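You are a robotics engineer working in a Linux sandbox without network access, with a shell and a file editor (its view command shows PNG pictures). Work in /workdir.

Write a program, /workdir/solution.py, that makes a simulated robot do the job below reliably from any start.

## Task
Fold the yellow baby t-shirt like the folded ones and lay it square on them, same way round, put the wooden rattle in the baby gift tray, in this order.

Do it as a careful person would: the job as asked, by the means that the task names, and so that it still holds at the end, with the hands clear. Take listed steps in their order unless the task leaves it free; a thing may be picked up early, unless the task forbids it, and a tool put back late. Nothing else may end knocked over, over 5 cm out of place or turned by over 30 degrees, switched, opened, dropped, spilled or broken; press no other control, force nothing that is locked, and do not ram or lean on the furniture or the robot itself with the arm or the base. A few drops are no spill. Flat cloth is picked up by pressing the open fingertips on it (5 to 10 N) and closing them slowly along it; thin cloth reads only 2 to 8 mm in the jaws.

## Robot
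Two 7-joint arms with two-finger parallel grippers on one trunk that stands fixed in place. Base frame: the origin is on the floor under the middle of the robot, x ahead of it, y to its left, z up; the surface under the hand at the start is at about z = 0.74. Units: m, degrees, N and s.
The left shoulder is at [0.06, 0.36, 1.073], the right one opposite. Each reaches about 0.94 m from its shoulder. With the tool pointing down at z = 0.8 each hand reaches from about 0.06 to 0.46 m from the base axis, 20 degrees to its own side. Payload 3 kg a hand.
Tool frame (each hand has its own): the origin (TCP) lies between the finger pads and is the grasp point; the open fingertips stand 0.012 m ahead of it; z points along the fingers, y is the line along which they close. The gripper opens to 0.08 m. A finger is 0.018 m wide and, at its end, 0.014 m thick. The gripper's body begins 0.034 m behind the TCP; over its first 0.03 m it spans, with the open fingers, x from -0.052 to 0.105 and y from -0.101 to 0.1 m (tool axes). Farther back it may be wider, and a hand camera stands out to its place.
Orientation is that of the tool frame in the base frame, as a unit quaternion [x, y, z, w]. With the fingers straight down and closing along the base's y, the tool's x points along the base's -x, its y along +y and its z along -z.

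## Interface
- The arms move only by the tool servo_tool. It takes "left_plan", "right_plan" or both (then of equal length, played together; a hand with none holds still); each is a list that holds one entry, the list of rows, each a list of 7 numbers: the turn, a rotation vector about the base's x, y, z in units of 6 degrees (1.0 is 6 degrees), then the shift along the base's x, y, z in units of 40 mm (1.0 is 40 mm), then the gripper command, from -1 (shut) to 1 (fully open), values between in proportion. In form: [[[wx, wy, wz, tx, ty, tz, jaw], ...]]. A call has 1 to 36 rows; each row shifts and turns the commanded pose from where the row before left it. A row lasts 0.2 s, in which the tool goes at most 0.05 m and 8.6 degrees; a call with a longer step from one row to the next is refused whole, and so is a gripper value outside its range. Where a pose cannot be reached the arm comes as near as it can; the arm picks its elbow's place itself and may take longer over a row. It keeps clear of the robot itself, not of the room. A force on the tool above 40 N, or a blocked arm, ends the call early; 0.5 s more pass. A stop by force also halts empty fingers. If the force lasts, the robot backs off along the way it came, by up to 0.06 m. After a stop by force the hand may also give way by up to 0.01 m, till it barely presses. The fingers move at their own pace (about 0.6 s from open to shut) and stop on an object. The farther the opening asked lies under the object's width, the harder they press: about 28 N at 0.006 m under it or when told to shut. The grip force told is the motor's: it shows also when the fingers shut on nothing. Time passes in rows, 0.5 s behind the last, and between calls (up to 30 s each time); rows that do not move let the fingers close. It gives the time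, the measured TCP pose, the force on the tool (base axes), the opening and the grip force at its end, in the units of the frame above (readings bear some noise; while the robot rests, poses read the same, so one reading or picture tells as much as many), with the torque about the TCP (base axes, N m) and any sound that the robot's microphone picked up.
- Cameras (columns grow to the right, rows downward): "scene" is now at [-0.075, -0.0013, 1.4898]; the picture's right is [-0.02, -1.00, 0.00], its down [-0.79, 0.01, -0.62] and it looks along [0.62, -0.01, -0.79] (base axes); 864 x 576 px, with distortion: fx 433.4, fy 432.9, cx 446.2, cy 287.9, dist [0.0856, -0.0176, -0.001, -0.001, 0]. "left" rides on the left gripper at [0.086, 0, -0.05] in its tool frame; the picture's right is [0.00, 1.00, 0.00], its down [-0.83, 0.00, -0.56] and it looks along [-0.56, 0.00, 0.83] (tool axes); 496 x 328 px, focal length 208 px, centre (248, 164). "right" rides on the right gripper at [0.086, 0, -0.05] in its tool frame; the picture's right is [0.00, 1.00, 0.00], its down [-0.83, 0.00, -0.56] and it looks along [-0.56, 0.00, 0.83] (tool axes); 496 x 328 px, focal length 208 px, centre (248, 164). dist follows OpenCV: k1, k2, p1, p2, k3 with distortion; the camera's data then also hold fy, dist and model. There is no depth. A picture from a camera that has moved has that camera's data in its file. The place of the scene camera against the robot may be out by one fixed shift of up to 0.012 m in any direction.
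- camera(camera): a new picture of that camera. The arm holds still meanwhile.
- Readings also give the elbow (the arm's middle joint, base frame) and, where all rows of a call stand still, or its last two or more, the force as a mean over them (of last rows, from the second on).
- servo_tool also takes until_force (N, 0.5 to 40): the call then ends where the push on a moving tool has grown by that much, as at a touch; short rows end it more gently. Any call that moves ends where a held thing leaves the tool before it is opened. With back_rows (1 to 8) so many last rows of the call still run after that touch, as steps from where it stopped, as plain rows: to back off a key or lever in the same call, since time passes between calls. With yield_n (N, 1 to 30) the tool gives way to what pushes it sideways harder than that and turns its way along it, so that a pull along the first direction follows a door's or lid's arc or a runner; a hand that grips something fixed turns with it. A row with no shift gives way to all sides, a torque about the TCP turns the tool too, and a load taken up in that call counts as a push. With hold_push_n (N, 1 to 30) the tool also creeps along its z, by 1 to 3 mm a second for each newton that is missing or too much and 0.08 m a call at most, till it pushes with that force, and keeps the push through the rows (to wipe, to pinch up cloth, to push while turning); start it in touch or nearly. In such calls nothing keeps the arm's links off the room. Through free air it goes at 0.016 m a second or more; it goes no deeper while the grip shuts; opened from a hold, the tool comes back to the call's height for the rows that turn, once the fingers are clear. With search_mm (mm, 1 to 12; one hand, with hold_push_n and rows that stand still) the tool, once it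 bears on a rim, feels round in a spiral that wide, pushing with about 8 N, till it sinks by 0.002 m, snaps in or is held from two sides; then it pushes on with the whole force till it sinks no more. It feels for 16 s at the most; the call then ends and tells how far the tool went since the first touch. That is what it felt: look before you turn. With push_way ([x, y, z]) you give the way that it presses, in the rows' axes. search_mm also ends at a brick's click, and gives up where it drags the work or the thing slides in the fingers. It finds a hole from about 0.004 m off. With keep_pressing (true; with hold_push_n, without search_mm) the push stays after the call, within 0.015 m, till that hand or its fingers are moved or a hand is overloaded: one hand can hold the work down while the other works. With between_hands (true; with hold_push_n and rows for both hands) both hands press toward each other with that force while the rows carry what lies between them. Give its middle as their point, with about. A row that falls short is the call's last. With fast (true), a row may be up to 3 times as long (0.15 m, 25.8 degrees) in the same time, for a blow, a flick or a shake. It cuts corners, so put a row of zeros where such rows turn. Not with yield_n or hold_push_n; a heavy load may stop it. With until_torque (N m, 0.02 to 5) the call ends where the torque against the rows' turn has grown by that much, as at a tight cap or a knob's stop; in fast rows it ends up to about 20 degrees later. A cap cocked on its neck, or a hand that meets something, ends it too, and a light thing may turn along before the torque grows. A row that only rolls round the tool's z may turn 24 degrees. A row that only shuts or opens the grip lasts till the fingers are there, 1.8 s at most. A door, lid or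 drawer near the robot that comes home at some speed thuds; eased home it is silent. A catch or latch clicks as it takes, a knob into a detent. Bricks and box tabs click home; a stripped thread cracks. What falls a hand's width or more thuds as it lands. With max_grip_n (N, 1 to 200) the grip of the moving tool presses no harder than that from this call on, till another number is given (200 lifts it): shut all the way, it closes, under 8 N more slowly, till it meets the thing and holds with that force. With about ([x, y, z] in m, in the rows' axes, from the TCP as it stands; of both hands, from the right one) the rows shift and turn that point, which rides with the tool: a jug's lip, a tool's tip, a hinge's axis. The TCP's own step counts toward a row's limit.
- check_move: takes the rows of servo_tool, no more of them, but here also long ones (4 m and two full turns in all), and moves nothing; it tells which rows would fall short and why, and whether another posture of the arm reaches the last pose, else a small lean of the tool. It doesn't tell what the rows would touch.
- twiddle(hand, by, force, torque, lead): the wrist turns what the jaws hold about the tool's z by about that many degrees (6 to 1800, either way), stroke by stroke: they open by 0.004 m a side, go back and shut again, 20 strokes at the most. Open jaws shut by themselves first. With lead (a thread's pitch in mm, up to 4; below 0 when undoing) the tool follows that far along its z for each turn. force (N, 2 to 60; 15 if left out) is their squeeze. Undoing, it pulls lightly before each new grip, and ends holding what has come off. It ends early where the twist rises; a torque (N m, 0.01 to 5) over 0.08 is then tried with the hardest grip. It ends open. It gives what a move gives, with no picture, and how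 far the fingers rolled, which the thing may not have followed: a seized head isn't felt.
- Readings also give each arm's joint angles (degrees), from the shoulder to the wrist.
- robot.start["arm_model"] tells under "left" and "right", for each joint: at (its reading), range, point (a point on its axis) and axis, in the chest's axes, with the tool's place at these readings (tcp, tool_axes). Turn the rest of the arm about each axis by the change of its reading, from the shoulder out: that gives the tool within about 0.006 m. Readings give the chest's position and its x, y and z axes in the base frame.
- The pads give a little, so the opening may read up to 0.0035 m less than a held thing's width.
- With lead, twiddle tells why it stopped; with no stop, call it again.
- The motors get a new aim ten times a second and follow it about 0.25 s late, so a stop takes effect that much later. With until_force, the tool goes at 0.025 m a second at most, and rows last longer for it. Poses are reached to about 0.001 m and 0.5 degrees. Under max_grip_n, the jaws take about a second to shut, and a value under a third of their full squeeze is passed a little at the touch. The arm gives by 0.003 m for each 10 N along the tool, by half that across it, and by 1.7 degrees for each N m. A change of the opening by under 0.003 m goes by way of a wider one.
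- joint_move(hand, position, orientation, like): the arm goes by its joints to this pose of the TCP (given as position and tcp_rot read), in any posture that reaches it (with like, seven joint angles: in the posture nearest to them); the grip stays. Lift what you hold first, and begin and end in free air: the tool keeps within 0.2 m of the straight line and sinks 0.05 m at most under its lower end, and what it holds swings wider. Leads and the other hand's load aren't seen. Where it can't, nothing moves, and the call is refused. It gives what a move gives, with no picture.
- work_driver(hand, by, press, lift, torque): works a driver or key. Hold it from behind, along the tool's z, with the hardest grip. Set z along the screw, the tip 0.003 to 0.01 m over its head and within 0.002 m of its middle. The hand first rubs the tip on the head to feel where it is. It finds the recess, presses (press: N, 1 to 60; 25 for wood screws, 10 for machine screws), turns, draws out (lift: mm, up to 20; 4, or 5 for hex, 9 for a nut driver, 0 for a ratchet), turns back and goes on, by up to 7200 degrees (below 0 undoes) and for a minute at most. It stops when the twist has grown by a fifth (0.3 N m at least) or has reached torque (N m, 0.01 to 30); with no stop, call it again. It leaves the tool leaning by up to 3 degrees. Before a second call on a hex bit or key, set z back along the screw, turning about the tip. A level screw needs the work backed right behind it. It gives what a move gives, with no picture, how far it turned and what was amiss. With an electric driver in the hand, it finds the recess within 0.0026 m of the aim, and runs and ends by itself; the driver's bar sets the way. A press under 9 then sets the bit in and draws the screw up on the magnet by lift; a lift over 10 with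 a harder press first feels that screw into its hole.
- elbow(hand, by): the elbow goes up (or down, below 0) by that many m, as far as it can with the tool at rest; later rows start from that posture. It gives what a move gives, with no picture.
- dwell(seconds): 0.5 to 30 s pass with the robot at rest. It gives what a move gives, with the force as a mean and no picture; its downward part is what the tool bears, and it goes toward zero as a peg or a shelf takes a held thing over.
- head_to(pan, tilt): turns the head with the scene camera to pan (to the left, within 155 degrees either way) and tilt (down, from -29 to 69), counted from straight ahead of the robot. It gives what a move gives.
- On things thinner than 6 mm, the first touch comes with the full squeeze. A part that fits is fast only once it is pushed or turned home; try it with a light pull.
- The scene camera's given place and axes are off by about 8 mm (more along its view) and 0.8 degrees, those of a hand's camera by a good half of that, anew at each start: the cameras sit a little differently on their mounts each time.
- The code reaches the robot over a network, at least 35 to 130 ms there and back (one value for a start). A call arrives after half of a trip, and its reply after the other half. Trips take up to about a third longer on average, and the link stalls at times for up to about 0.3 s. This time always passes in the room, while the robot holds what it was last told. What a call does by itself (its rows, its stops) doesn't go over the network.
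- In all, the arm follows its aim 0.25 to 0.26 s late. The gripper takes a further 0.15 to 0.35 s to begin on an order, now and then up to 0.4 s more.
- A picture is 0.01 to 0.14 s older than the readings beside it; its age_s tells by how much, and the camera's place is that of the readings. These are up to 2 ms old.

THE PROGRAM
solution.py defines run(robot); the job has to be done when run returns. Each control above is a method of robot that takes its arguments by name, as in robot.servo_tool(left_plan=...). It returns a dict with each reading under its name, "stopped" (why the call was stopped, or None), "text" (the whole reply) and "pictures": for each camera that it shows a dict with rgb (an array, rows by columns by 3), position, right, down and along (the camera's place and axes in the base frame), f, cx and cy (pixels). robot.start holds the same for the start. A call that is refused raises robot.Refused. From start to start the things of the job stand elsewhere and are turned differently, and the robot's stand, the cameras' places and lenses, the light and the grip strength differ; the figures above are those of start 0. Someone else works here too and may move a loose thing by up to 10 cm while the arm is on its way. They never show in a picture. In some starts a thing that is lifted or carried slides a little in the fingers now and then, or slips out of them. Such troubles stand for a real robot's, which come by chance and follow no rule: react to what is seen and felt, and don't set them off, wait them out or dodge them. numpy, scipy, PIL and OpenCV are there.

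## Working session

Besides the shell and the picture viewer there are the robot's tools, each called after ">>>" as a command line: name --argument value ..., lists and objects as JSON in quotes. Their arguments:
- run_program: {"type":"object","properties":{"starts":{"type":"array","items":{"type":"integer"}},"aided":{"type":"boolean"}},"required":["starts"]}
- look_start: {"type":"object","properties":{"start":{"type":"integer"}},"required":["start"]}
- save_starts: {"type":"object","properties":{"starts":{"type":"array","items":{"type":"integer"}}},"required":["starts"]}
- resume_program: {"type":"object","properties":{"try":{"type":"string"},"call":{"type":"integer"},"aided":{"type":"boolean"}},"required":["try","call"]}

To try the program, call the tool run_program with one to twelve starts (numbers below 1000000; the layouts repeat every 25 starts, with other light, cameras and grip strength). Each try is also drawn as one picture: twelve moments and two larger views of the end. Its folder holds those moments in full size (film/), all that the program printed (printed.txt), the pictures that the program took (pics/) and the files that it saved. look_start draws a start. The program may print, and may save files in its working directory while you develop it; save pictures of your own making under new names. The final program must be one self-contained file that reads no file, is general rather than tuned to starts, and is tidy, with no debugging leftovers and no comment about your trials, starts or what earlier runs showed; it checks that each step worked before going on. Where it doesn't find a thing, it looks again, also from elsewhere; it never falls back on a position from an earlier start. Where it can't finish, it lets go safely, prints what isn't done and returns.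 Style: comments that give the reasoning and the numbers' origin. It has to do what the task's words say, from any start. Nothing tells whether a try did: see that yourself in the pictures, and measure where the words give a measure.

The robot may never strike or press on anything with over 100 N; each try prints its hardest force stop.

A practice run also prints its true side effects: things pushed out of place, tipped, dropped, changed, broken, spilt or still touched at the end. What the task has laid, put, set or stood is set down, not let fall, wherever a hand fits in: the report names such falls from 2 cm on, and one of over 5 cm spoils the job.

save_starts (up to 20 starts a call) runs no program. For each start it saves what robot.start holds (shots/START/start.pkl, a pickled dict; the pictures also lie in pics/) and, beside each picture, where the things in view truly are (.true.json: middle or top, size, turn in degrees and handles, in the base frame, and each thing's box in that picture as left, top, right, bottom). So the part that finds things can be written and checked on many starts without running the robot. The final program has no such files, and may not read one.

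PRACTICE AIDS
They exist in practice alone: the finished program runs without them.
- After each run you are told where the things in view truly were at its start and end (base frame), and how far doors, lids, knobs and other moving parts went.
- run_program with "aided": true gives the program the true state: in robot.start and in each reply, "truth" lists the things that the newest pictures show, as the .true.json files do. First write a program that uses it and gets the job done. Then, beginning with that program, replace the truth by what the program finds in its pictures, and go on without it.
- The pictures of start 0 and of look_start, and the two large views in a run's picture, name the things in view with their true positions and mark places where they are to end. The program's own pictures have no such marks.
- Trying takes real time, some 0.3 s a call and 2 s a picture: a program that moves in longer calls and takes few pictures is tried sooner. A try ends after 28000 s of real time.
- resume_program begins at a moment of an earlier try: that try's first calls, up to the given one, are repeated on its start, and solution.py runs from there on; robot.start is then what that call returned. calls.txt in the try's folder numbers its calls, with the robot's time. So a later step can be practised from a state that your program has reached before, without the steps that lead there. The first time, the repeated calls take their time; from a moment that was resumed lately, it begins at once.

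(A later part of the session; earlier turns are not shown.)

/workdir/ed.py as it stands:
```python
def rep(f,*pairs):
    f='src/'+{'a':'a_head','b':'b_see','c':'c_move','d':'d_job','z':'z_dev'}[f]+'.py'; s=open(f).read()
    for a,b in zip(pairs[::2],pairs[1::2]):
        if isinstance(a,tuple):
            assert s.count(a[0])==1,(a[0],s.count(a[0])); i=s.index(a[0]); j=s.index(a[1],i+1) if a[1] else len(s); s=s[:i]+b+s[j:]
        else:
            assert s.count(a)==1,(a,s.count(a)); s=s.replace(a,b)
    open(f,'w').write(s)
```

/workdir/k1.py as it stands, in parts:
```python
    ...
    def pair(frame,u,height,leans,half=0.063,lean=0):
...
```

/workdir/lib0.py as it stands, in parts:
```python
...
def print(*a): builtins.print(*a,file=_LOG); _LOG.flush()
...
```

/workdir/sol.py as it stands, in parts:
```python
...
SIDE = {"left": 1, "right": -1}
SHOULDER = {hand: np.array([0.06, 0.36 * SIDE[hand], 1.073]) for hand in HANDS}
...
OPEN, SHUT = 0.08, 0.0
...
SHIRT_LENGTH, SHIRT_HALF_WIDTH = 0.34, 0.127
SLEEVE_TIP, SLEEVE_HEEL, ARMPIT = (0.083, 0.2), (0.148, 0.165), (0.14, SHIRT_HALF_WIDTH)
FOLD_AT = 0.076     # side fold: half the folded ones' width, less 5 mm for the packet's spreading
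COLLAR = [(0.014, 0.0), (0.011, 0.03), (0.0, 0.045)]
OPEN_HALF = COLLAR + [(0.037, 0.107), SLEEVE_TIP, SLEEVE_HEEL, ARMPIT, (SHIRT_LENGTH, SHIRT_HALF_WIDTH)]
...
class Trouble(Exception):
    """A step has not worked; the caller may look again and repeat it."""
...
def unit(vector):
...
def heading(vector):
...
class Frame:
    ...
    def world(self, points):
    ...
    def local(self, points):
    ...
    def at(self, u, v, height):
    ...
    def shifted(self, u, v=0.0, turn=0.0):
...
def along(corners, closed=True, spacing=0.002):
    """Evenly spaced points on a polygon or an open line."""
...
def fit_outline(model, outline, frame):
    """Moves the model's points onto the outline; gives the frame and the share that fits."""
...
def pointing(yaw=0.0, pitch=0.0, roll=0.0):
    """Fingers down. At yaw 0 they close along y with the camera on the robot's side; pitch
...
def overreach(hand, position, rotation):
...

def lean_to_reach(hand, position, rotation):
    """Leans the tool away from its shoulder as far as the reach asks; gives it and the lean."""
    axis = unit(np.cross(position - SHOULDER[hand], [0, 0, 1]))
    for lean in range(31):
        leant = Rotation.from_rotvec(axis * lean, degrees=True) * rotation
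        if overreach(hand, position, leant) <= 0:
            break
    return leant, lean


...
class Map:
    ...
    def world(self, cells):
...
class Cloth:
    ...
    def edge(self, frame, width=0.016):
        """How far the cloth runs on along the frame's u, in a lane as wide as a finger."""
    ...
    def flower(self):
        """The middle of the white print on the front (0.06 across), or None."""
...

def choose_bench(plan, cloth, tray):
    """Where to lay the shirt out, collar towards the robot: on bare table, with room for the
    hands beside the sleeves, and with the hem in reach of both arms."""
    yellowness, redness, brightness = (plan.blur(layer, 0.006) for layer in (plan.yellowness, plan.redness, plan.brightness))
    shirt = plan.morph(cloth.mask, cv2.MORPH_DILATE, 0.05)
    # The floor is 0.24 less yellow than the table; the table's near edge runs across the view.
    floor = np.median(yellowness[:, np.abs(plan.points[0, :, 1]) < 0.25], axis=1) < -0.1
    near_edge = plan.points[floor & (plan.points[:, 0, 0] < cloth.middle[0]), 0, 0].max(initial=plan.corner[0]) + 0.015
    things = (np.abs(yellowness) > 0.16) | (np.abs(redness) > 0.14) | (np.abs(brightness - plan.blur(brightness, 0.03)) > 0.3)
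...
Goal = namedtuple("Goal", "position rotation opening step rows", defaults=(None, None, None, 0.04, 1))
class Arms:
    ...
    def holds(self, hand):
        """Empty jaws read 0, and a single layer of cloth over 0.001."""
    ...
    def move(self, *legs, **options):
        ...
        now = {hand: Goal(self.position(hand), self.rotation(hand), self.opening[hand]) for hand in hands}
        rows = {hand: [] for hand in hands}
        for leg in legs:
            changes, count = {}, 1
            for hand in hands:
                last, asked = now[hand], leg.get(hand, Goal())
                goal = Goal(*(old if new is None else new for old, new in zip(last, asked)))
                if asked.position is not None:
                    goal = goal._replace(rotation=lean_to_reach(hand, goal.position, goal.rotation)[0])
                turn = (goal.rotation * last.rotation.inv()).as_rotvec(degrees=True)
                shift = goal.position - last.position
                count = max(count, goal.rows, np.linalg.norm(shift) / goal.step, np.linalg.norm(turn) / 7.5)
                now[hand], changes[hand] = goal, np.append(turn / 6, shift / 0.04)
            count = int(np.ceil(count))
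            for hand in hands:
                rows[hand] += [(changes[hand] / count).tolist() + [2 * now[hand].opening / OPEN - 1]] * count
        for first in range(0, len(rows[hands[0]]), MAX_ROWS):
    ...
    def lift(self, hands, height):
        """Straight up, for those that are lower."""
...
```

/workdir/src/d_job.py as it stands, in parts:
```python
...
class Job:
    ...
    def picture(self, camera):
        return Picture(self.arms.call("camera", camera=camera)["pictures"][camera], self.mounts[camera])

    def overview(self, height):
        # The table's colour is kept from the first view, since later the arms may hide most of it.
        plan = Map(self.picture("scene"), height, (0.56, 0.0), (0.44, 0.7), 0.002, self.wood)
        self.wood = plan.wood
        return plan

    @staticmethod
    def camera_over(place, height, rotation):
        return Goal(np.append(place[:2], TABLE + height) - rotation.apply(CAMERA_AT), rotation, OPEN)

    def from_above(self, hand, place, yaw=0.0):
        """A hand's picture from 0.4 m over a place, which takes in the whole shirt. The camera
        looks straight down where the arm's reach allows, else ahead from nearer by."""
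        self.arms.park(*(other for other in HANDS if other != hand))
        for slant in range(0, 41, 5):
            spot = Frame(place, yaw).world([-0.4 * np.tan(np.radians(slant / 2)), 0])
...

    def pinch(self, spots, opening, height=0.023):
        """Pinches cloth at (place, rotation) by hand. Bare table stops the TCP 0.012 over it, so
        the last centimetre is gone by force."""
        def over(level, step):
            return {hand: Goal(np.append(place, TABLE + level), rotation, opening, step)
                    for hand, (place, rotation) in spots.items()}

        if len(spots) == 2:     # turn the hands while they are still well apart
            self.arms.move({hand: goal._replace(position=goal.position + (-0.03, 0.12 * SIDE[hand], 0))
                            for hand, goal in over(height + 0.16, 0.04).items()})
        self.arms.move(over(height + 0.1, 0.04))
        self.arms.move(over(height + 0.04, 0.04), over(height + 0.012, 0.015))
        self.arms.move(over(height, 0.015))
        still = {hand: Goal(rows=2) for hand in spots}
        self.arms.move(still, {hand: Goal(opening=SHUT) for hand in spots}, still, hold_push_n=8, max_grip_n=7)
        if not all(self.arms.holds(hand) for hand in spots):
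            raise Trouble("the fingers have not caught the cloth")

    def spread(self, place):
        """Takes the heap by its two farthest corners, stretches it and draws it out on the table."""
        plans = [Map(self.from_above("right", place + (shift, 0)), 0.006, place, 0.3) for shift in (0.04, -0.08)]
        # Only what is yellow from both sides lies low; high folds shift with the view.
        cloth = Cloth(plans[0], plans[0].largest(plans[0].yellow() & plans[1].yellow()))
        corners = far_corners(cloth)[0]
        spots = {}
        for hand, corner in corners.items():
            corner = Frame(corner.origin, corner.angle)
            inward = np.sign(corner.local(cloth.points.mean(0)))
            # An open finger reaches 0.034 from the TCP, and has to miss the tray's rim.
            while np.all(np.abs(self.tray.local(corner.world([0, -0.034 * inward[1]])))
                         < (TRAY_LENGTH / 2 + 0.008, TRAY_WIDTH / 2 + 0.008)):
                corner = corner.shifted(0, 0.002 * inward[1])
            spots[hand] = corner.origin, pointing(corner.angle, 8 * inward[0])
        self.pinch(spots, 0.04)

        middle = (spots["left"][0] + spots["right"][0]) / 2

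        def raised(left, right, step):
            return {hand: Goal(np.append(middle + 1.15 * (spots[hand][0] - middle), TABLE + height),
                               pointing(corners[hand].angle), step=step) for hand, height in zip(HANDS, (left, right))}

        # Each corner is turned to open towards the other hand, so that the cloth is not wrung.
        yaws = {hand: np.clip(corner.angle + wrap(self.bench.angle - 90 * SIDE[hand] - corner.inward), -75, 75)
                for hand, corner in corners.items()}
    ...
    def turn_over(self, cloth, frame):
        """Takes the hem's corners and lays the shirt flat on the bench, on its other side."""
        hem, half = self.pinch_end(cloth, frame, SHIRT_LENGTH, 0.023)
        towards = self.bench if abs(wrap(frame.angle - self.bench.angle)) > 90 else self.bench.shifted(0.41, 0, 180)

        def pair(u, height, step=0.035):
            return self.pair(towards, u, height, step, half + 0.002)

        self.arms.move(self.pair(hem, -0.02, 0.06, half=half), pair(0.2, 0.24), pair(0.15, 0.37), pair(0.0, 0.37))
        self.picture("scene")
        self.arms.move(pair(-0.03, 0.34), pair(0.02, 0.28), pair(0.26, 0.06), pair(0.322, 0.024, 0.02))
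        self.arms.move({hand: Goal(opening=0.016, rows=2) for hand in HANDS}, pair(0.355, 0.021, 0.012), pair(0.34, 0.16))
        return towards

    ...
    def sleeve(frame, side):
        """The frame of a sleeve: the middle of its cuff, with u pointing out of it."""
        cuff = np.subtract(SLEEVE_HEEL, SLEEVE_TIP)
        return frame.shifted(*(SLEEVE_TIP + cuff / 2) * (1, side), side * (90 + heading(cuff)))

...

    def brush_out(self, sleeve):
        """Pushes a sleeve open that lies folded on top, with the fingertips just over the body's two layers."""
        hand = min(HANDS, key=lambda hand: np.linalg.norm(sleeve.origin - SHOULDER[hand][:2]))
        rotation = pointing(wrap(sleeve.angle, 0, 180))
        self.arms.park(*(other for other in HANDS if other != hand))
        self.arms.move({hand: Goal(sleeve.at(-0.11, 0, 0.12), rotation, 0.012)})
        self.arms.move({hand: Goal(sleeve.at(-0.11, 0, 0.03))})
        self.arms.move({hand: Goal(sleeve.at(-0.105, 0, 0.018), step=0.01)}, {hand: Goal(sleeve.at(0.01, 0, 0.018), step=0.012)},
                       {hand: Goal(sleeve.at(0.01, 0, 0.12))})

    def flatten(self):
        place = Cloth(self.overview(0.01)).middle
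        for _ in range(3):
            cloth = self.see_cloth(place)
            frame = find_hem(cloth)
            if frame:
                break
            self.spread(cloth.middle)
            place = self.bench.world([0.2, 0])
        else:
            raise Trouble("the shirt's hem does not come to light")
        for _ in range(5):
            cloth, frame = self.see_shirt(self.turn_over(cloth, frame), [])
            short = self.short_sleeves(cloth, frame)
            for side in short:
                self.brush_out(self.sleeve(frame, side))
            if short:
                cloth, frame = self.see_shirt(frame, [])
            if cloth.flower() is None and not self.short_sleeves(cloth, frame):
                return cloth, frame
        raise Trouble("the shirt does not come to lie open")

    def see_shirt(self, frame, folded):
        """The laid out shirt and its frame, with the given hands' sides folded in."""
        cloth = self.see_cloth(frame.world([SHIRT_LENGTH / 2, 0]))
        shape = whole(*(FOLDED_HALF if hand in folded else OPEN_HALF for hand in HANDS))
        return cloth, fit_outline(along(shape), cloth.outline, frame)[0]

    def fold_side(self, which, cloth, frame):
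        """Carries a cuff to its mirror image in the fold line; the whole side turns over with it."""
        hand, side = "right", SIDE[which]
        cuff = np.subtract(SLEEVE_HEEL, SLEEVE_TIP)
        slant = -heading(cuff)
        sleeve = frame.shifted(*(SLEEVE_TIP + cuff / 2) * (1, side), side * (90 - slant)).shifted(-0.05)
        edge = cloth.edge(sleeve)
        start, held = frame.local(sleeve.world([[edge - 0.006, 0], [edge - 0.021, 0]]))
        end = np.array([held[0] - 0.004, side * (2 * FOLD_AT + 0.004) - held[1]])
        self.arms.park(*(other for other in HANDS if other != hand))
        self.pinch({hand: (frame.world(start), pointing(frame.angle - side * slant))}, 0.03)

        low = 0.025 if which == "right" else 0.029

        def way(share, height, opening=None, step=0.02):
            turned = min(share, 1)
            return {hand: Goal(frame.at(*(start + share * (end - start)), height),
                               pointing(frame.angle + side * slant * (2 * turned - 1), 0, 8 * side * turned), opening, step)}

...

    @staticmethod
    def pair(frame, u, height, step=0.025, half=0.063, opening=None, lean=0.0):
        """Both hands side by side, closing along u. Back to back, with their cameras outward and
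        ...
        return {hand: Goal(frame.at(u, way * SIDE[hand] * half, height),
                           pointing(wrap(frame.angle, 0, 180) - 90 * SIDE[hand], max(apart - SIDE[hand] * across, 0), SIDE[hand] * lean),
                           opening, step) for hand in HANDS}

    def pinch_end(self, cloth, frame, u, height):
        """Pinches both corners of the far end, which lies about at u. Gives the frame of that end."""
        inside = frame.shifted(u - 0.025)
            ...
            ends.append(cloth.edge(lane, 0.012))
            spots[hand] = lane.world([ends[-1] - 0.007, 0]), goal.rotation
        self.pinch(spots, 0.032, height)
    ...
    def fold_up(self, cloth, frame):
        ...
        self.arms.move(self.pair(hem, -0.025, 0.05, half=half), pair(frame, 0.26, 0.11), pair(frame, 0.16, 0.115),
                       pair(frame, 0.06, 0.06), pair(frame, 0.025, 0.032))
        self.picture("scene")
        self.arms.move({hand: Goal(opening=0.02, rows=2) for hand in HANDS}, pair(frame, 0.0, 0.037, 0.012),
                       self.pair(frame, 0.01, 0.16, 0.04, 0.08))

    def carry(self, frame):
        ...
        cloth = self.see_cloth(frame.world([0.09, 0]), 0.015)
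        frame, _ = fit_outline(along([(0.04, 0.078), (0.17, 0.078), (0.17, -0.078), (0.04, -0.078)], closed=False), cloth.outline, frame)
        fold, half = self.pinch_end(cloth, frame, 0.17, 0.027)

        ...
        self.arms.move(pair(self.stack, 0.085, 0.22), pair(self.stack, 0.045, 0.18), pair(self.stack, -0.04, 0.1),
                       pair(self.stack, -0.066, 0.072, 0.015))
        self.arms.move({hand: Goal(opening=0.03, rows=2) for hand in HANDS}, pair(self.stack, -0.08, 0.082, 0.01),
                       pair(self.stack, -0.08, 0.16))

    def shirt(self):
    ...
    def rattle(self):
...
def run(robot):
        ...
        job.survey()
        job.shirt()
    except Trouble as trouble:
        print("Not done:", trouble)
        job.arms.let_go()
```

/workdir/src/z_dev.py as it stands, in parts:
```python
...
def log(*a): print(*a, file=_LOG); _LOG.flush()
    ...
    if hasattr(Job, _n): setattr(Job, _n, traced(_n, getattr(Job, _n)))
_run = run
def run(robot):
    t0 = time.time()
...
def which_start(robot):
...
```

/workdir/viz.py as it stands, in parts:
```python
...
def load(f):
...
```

```bash
cd /workdir; python3 - <<'E'
import pickle
s=pickle.load(open('shots/0/start.pkl','rb'))
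m=s['arm_model']['right']
print(m.keys() if isinstance(m,dict) else m)
for j in m['joints']: print(j)
E
grep -h "fold_up |" runs/030_start{2,7}/log.txt runs/025*/log.txt | cut -c1-260; grep -E "^   \. (41|42|43) " runs/030_start{8,11}/log.txt | cut -c1-280;  grep -E "^   \. (131|132|133) " runs/030_start5/log.txt | cut -c1-280
```

```text
dict_keys(['at', 'range', 'point', 'axis', 'slides', 'tcp', 'tool_axes'])
   . 114 t 254.8 fold_up | l [0.401 0.042 0.767] F[1.4, 0.0, 0.8] w0.0023 g6.5 q[28, 26, 18, 143, 42, 6, -97] | r [ 0.381 -0.108  0.768] F[0.3, 0.8, 0.3] w0.0032 g7.9 q[10, 23, 24, 156, 2, -5, -53]
   . 116 t 262.2 fold_up | l [0.388 0.047 0.9  ] F[0.4, -0.8, -0.1] w0.02 g0.1 q[33, 0, 10, 150, 26, 24, -78] | r [ 0.366 -0.108  0.9  ] F[-0.2, -0.6, 0.6] w0.0203 g0.0 q[-17, -15, 61, 159, 46, 28, -78]
   . 77 t 157.8 fold_up | l [ 0.349 -0.271  0.766] F[0.0, 0.4, 0.0] w0.001 g15.0 q[45, 50, 19, 102, -33, 15, 12] | r [ 0.392 -0.416  0.768] F[0.9, 1.0, 0.6] w0.0028 g6.7 q[11, 16, -13, 158, 51, 15, -158]
   . 79 t 161.4 fold_up | l [ 0.334 -0.274  0.9  ] F[-0.6, 0.8, -0.4] w0.0204 g0.0 q[39, 34, 29, 107, -27, 28, 10] | r [ 0.376 -0.427  0.899] F[0.5, -0.4, -0.5] w0.0201 g0.0 q[5, -19, -22, 167, -3, 34, -119]
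   . 90 t 185.3 fold_up | l [ 0.365 -0.118  0.767] F[0.1, -0.6, 2.1] w0.0029 g17.0 q[32, 37, 24, 132, 14, -4, -51] | r [ 0.37  -0.244  0.767] F[-0.6, -0.5, 0.2] w0.0023 g18.4 q[-21, 19, 39, 166, 24, -4, -100]
   . 91 t 189.8 fold_up | l [ 0.344 -0.102  0.901] F[0.8, -0.4, 0.1] w0.0199 g0.0 q[26, 12, 33, 140, 23, 11, -52] | r [ 0.357 -0.26   0.9  ] F[0.2, -1.1, 0.1] w0.0203 g0.0 q[-138, 26, 146, 173, -6, 27, -77]
   . 76 t 149.2 fold_up | l [ 0.409 -0.142  0.767] F[1.3, -0.2, 0.4] w0.0028 g20.9 q[37, 40, 18, 123, 14, 0, -46] | r [ 0.428 -0.266  0.768] F[-0.3, 1.0, 0.4] w0.0027 g21.4 q[-19, 20, 29, 157, 13, 5, -102]
   . 77 t 152.8 fold_up | l [ 0.394 -0.127  0.899] F[-1.4, -0.5, -0.7] w0.0197 g0.1 q[35, 18, 21, 132, 20, 12, -47] | r [ 0.415 -0.287  0.899] F[0.1, -0.9, -0.3] w0.0205 g0.1 q[-36, -17, 49, 160, 41, 37, -121]
   . 90 t 174.5 fold_up | l [ 0.371 -0.026  0.768] F[0.7, -0.2, 0.9] w0.002 g18.3 q[15, 33, 28, 143, -11, -5, -42] | r [ 0.369 -0.152  0.769] F[-0.9, 0.9, 0.0] w0.0022 g18.7 q[-6, 22, 28, 161, -15, -6, -55]
   . 91 t 177.6 fold_up | l [ 0.357 -0.008  0.899] F[0.1, 0.1, -0.2] w0.02 g0.1 q[-35, 16, 80, 152, -4, 11, -43] | r [ 0.358 -0.169  0.9  ] F[-0.4, 0.8, 0.3] w0.0201 g0.0 q[-97, 28, 114, 167, -33, 24, -42]
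   . 90 t 177.3 fold_up | l [ 0.343 -0.258  0.766] F[1.4, -0.4, 1.3] w0.0032 g17.1 q[63, 45, 3, 110, 5, 4, -11] | r [ 0.384 -0.378  0.768] F[0.3, 0.9, 0.1] w0.002 g16.6 q[79, -61, -113, 156, -85, 49, -66]
   . 91 t 182.0 fold_up | l [ 0.323 -0.247  0.9  ] F[-0.2, -0.6, 0.8] w0.0204 g0.0 q[65, 26, 2, 118, 5, 14, -9] | r [ 0.377 -0.395  0.898] F[-0.1, 0.3, 0.3] w0.0198 g0.0 q[49, -38, -70, 165, -40, 45, -92]
   . 90 t 177.1 fold_up | l [ 0.338 -0.307  0.768] F[0.5, 0.0, 0.2] w0.0029 g17.9 q[59, 50, 7, 99, -17, 10, 10] | r [ 0.382 -0.425  0.767] F[0.6, 1.2, 0.1] w0.0032 g17.7 q[12, 16, -18, 158, 51, 18, -165]
   . 91 t 180.6 fold_up | l [ 0.318 -0.298  0.897] F[0.1, 0.9, 0.4] w0.0197 g0.0 q[58, 33, 11, 107, -14, 19, 9] | r [ 0.376 -0.447  0.899] F[-0.1, 0.1, -0.2] w0.0199 g0.1 q[7, -17, -28, 164, 1, 39, -131]
runs/030_start8/log.txt:   . 41 t 67.4 turn_over/pinch | l [ 0.431 -0.082  0.777] F[0.6, -0.5, -0.3] w0.0317 g0.1 q[38, 34, 11, 123, -6, 19, -36] | r [ 0.437 -0.315  0.775] F[-0.5, -0.4, -0.8] w0.0321 g0.1 q[11, 16, -3, 157, 6, 7, -90]
runs/030_start8/log.txt:   . 42 t 68.2 turn_over/pinch | l [ 0.431 -0.081  0.762] F[0.4, -0.1, 0.9] w0.0317 g0.2 q[38, 36, 10, 122, -6, 18, -36] | r [ 0.437 -0.315  0.763] F[0.7, 0.4, 0.1] w0.0321 g0.0 q[10, 18, -2, 157, 6, 5, -90]
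runs/030_start8/log.txt:   . 43 t 74.5 turn_over/pinch | l [ 0.433 -0.082  0.755] F[0.4, 0.2, 7.1] w0.004 g13.5 q[38, 37, 10, 122, -7, 17, -36] | r [ 0.438 -0.315  0.755] F[-0.5, -1.2, 7.5] w0.0 g1.9 q[10, 21, -1, 156, 7, 3, -90]
runs/030_start11/log.txt:   . 41 t 73.5 turn_over/pinch | l [ 0.393 -0.21   0.775] F[-0.3, 0.2, -0.7] w0.0319 g0.0 q[38, 46, 22, 104, -29, 30, 8] | r [ 0.475 -0.429  0.773] F[-0.1, 0.3, 0.2] w0.032 g0.1 q[-3, 20, -5, 150, 9, 11, -126]
runs/030_start11/log.txt:   . 42 t 74.5 turn_over/pinch | l [ 0.392 -0.21   0.764] F[0.0, 0.3, 0.7] w0.0319 g0.0 q[38, 47, 22, 103, -29, 30, 8] | r [ 0.474 -0.429  0.763] F[0.1, 0.6, 0.0] w0.032 g0.0 q[-3, 22, -4, 150, 9, 9, -126]
runs/030_start11/log.txt:   . 43 t 78.8 turn_over/pinch | l [ 0.394 -0.211  0.755] F[0.4, -0.2, 6.3] w0.0021 g9.4 q[38, 48, 21, 102, -30, 28, 8] | r [ 0.474 -0.429  0.755] F[-2.2, 0.1, 9.3] w0.0 g7.3 q[-4, 23, -3, 149, 9, 8, -126]
   . 131 t 310.7 fold_side/pinch | r [ 0.473 -0.451  0.774] F[-0.3, 0.3, 0.3] w0.032 g0.0 q[34, 27, -37, 146, 52, 20, -86]
   . 132 t 312.0 fold_side/pinch | r [ 0.476 -0.451  0.764] F[-0.5, -0.2, -0.3] w0.032 g0.1 q[32, 28, -34, 144, 55, 19, -88]
   . 133 t 318.4 fold_side/pinch | r [ 0.476 -0.451  0.755] F[-1.8, 1.6, 8.9] w0.0 g0.0 q[30, 30, -32, 144, 57, 18, -90]Traceback (most recent call last):
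  File "<stdin>", line 5, in <module>
KeyError: 'joints'
```

```bash
cd /workdir; mkdir -p old; cp -r src old/src_030; mv e?.py e??.py t[1-5].py t7.py t8.py k1.py x1.py x2.py old/; cat > p.py <<'E'
from ed import rep
rep('a', 'FOLD_AT = 0.076     # side fold: half the folded ones\' width, less 5 mm for the packet\'s spreading', 'FOLD_AT = 0.062     # side fold: half the folded ones\' width, less 0.02 for the packet\'s spreading',
('def lean_to_reach', None), '''def tilted(rotation, way, angle):
    """Swings the fingertips towards a level direction."""
    return Rotation.from_rotvec(angle * unit(np.array([way[1], -way[0], 0.0])), degrees=True) * rotation


def lean_to_reach(hand, position, rotation):
    """Leans the tool away from its shoulder as far as the reach asks."""
    for lean in range(31):
        leant = tilted(rotation, position - SHOULDER[hand], lean)
        if overreach(hand, position, leant) <= 0:
            break
    return leant


''')
rep('c', 'goal.rotation)[0])', 'goal.rotation))')
rep('b', 'def choose_bench', '''def fit_shirt(cloth, frame, shape):
    """The frame in which the shape fits the cloth best, near a given one, and the share that fits."""
    model = along(shape)
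    middle = frame.local(cloth.points.mean(0))
    return max((fit_outline(model, cloth.outline, frame.shifted(*middle, turn).shifted(*-model.mean(0)))
                for turn in (-15, 0, 15)), key=lambda fit: fit[1])


def find_sleeve(cloth, frame, side):
    """A sleeve's frame (the middle of its cuff, u pointing out of it), and whether it lies open.
    Over 0.95 of an open sleeve's outline fits, and at most 0.85 of one that is folded over."""
    model = along(np.array(OPEN_HALF[len(COLLAR):-1] + [(0.22, SHIRT_HALF_WIDTH)]) * (1, side), closed=False)
    own, share = fit_outline(model, cloth.outline, frame)
    cuff = np.subtract(SLEEVE_HEEL, SLEEVE_TIP)
    is_open = share > 0.91
    return (own if is_open else frame).shifted(*(SLEEVE_TIP + cuff / 2) * (1, side), side * (90 + heading(cuff))), is_open


def choose_bench''')
rep('d', ('    def pinch(self', '    def spread'), '''    def pinch(self, spots, opening, height=0.023):
        """Pinches cloth at a (frame, rotation) for each hand; the frame's u points into the cloth.
        Bare table stops the TCP 0.012 over it, so the last centimetre is gone by force."""
        def over(level, step):
            # Tilted a little, the outer finger stands on the table and the cloth cannot slide under it.
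            return {hand: Goal(spot.at(0, 0, level), tilted(rotation, spot.axes[0], 3), opening, step)
                    for hand, (spot, rotation) in spots.items()}

        if len(spots) == 2:     # turn the hands while they are still well apart
            self.arms.move({hand: goal._replace(position=goal.position + (-0.03, 0.12 * SIDE[hand], 0))
                            for hand, goal in over(height + 0.16, 0.04).items()})
        self.arms.move(over(height + 0.1, 0.04))
        for _ in range(3):
            self.arms.move(over(height + 0.03, 0.04), over(height + 0.012, 0.015))
            self.arms.move(over(height, 0.015))
            still = {hand: Goal(rows=2) for hand in spots}
            self.arms.move(still, {hand: Goal(opening=SHUT) for hand in spots}, still, hold_push_n=8, max_grip_n=7)
            # A hand that has missed takes a deeper bite.
            spots = {hand: (spot.shifted(0.005), rotation) for hand, (spot, rotation) in spots.items()
                     if not self.arms.holds(hand)}
            if not spots:
                return
            opening = 0.04
            self.arms.lift(spots, height + 0.03)
        raise Trouble("the fingers have not caught the cloth")

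''',
'spots[hand] = corner.origin, pointing(corner.angle, 8 * inward[0])', 'spots[hand] = corner.shifted(0, 0, 90 * inward[1]), pointing(corner.angle, 8 * inward[0])',
'(spots["left"][0] + spots["right"][0]) / 2', '(spots["left"][0].origin + spots["right"][0].origin) / 2',
'(spots[hand][0] - middle)', '(spots[hand][0].origin - middle)',
'''pair(0.0, 0.37))
        self.picture("scene")
''', '''pair(0.0, 0.37))
''',
('    @staticmethod\n    def sleeve(', '    def brush_out'), '',
('        self.arms.move({hand: Goal(sleeve.at(-0.105', '    def flatten'), '''        self.arms.move(*({hand: Goal(sleeve.at(u, 0, height), step=0.012)}
                         for u, height in ((-0.105, 0.021), (-0.05, 0.019), (-0.015, 0.027), (0.015, 0.027))),
                       {hand: Goal(sleeve.at(0.015, 0, 0.12))})

''',
('            short = self.short_sleeves', '        raise Trouble("the shirt does not come'), '''            if cloth.flower() is None:
                for side in SIDE.values():
                    sleeve, is_open = find_sleeve(cloth, frame, side)
                    if not is_open and BRUSH:
                        self.brush_out(sleeve)
                        cloth, frame = self.see_shirt(frame, [])
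                return cloth, frame
''',
'return cloth, fit_outline(along(shape), cloth.outline, frame)[0]', 'return cloth, fit_shirt(cloth, frame, shape)[0]',
('        cuff = np.subtract(SLEEVE_HEEL, SLEEVE_TIP)\n        slant', '        edge = cloth.edge(sleeve)'), '''        slant = -heading(np.subtract(SLEEVE_HEEL, SLEEVE_TIP))
        sleeve = find_sleeve(cloth, frame, side)[0].shifted(-0.06)
''',
'self.pinch({hand: (frame.world(start), pointing(frame.angle - side * slant))}, 0.03)', 'self.pinch({hand: (sleeve.shifted(edge - 0.006, 0, 180), pointing(frame.angle - side * slant))}, 0.03)',
', opening=None, lean=0.0):', ', opening=None):', ', 0), SIDE[hand] * lean),', ', 0)),',
'spots[hand] = lane.world([ends[-1] - 0.007, 0]), goal.rotation', 'spots[hand] = lane.shifted(ends[-1] - 0.007, 0, 180), goal.rotation',
'''pair(frame, 0.06, 0.06), pair(frame, 0.025, 0.032))
        self.picture("scene")
''', '''pair(frame, 0.05, 0.06), pair(frame, 0.01, 0.032))
''',
'pair(frame, 0.0, 0.037, 0.012),', 'pair(frame, -0.012, 0.037, 0.012),', 'self.pair(frame, 0.01, 0.16, 0.04, 0.08)', 'self.pair(frame, 0.0, 0.16, 0.04, 0.08)',
'[(0.04, 0.078), (0.17, 0.078), (0.17, -0.078), (0.04, -0.078)]', '[(0.04, FOLD_AT + 0.006), (0.16, FOLD_AT + 0.006), (0.16, -FOLD_AT - 0.006), (0.04, -FOLD_AT - 0.006)]',
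'self.pinch_end(cloth, frame, 0.17, 0.027)', 'self.pinch_end(cloth, frame, 0.16, 0.027)',
'pair(self.stack, -0.066, 0.072, 0.015))', 'pair(self.stack, -0.071, 0.072, 0.015))',
'''pair(self.stack, -0.08, 0.082, 0.01),
                       pair(self.stack, -0.08, 0.16))''', '''pair(self.stack, -0.085, 0.082, 0.01),
                       pair(self.stack, -0.085, 0.16))''',
'        job.shirt()\n', '        job.shirt()\n        job.rattle()\n')
rep('z', "_run = run\n", """_fs = find_sleeve
def find_sleeve(c, f, side):
    r = _fs(c, f, side)
    if not r[1]: log('  sleeve short', _N[0], side, '/'.join(_STK))
    return r
_run = run
""")
E
python3 p.py; cat > x.py <<'E'

_run0 = _run
def _run(robot):
    global FOLD_AT, FOLDED_HALF, BRUSH
    n = which_start(robot)
    FOLD_AT = 0.058 if n % 2 else 0.065
    FOLDED_HALF = COLLAR + [(0.015, FOLD_AT + 0.003), (SHIRT_LENGTH, FOLD_AT + 0.003)]
    BRUSH = n % 6 < 4
    log('VARIANT', FOLD_AT, BRUSH)
    _run0(robot)
E
bash mk.sh src/z_dev.py x.py
```

```text
Traceback (most recent call last):
  File "/workdir/p.py", line 1, in <module>
    from ed import rep
ModuleNotFoundError: No module named 'ed'
```

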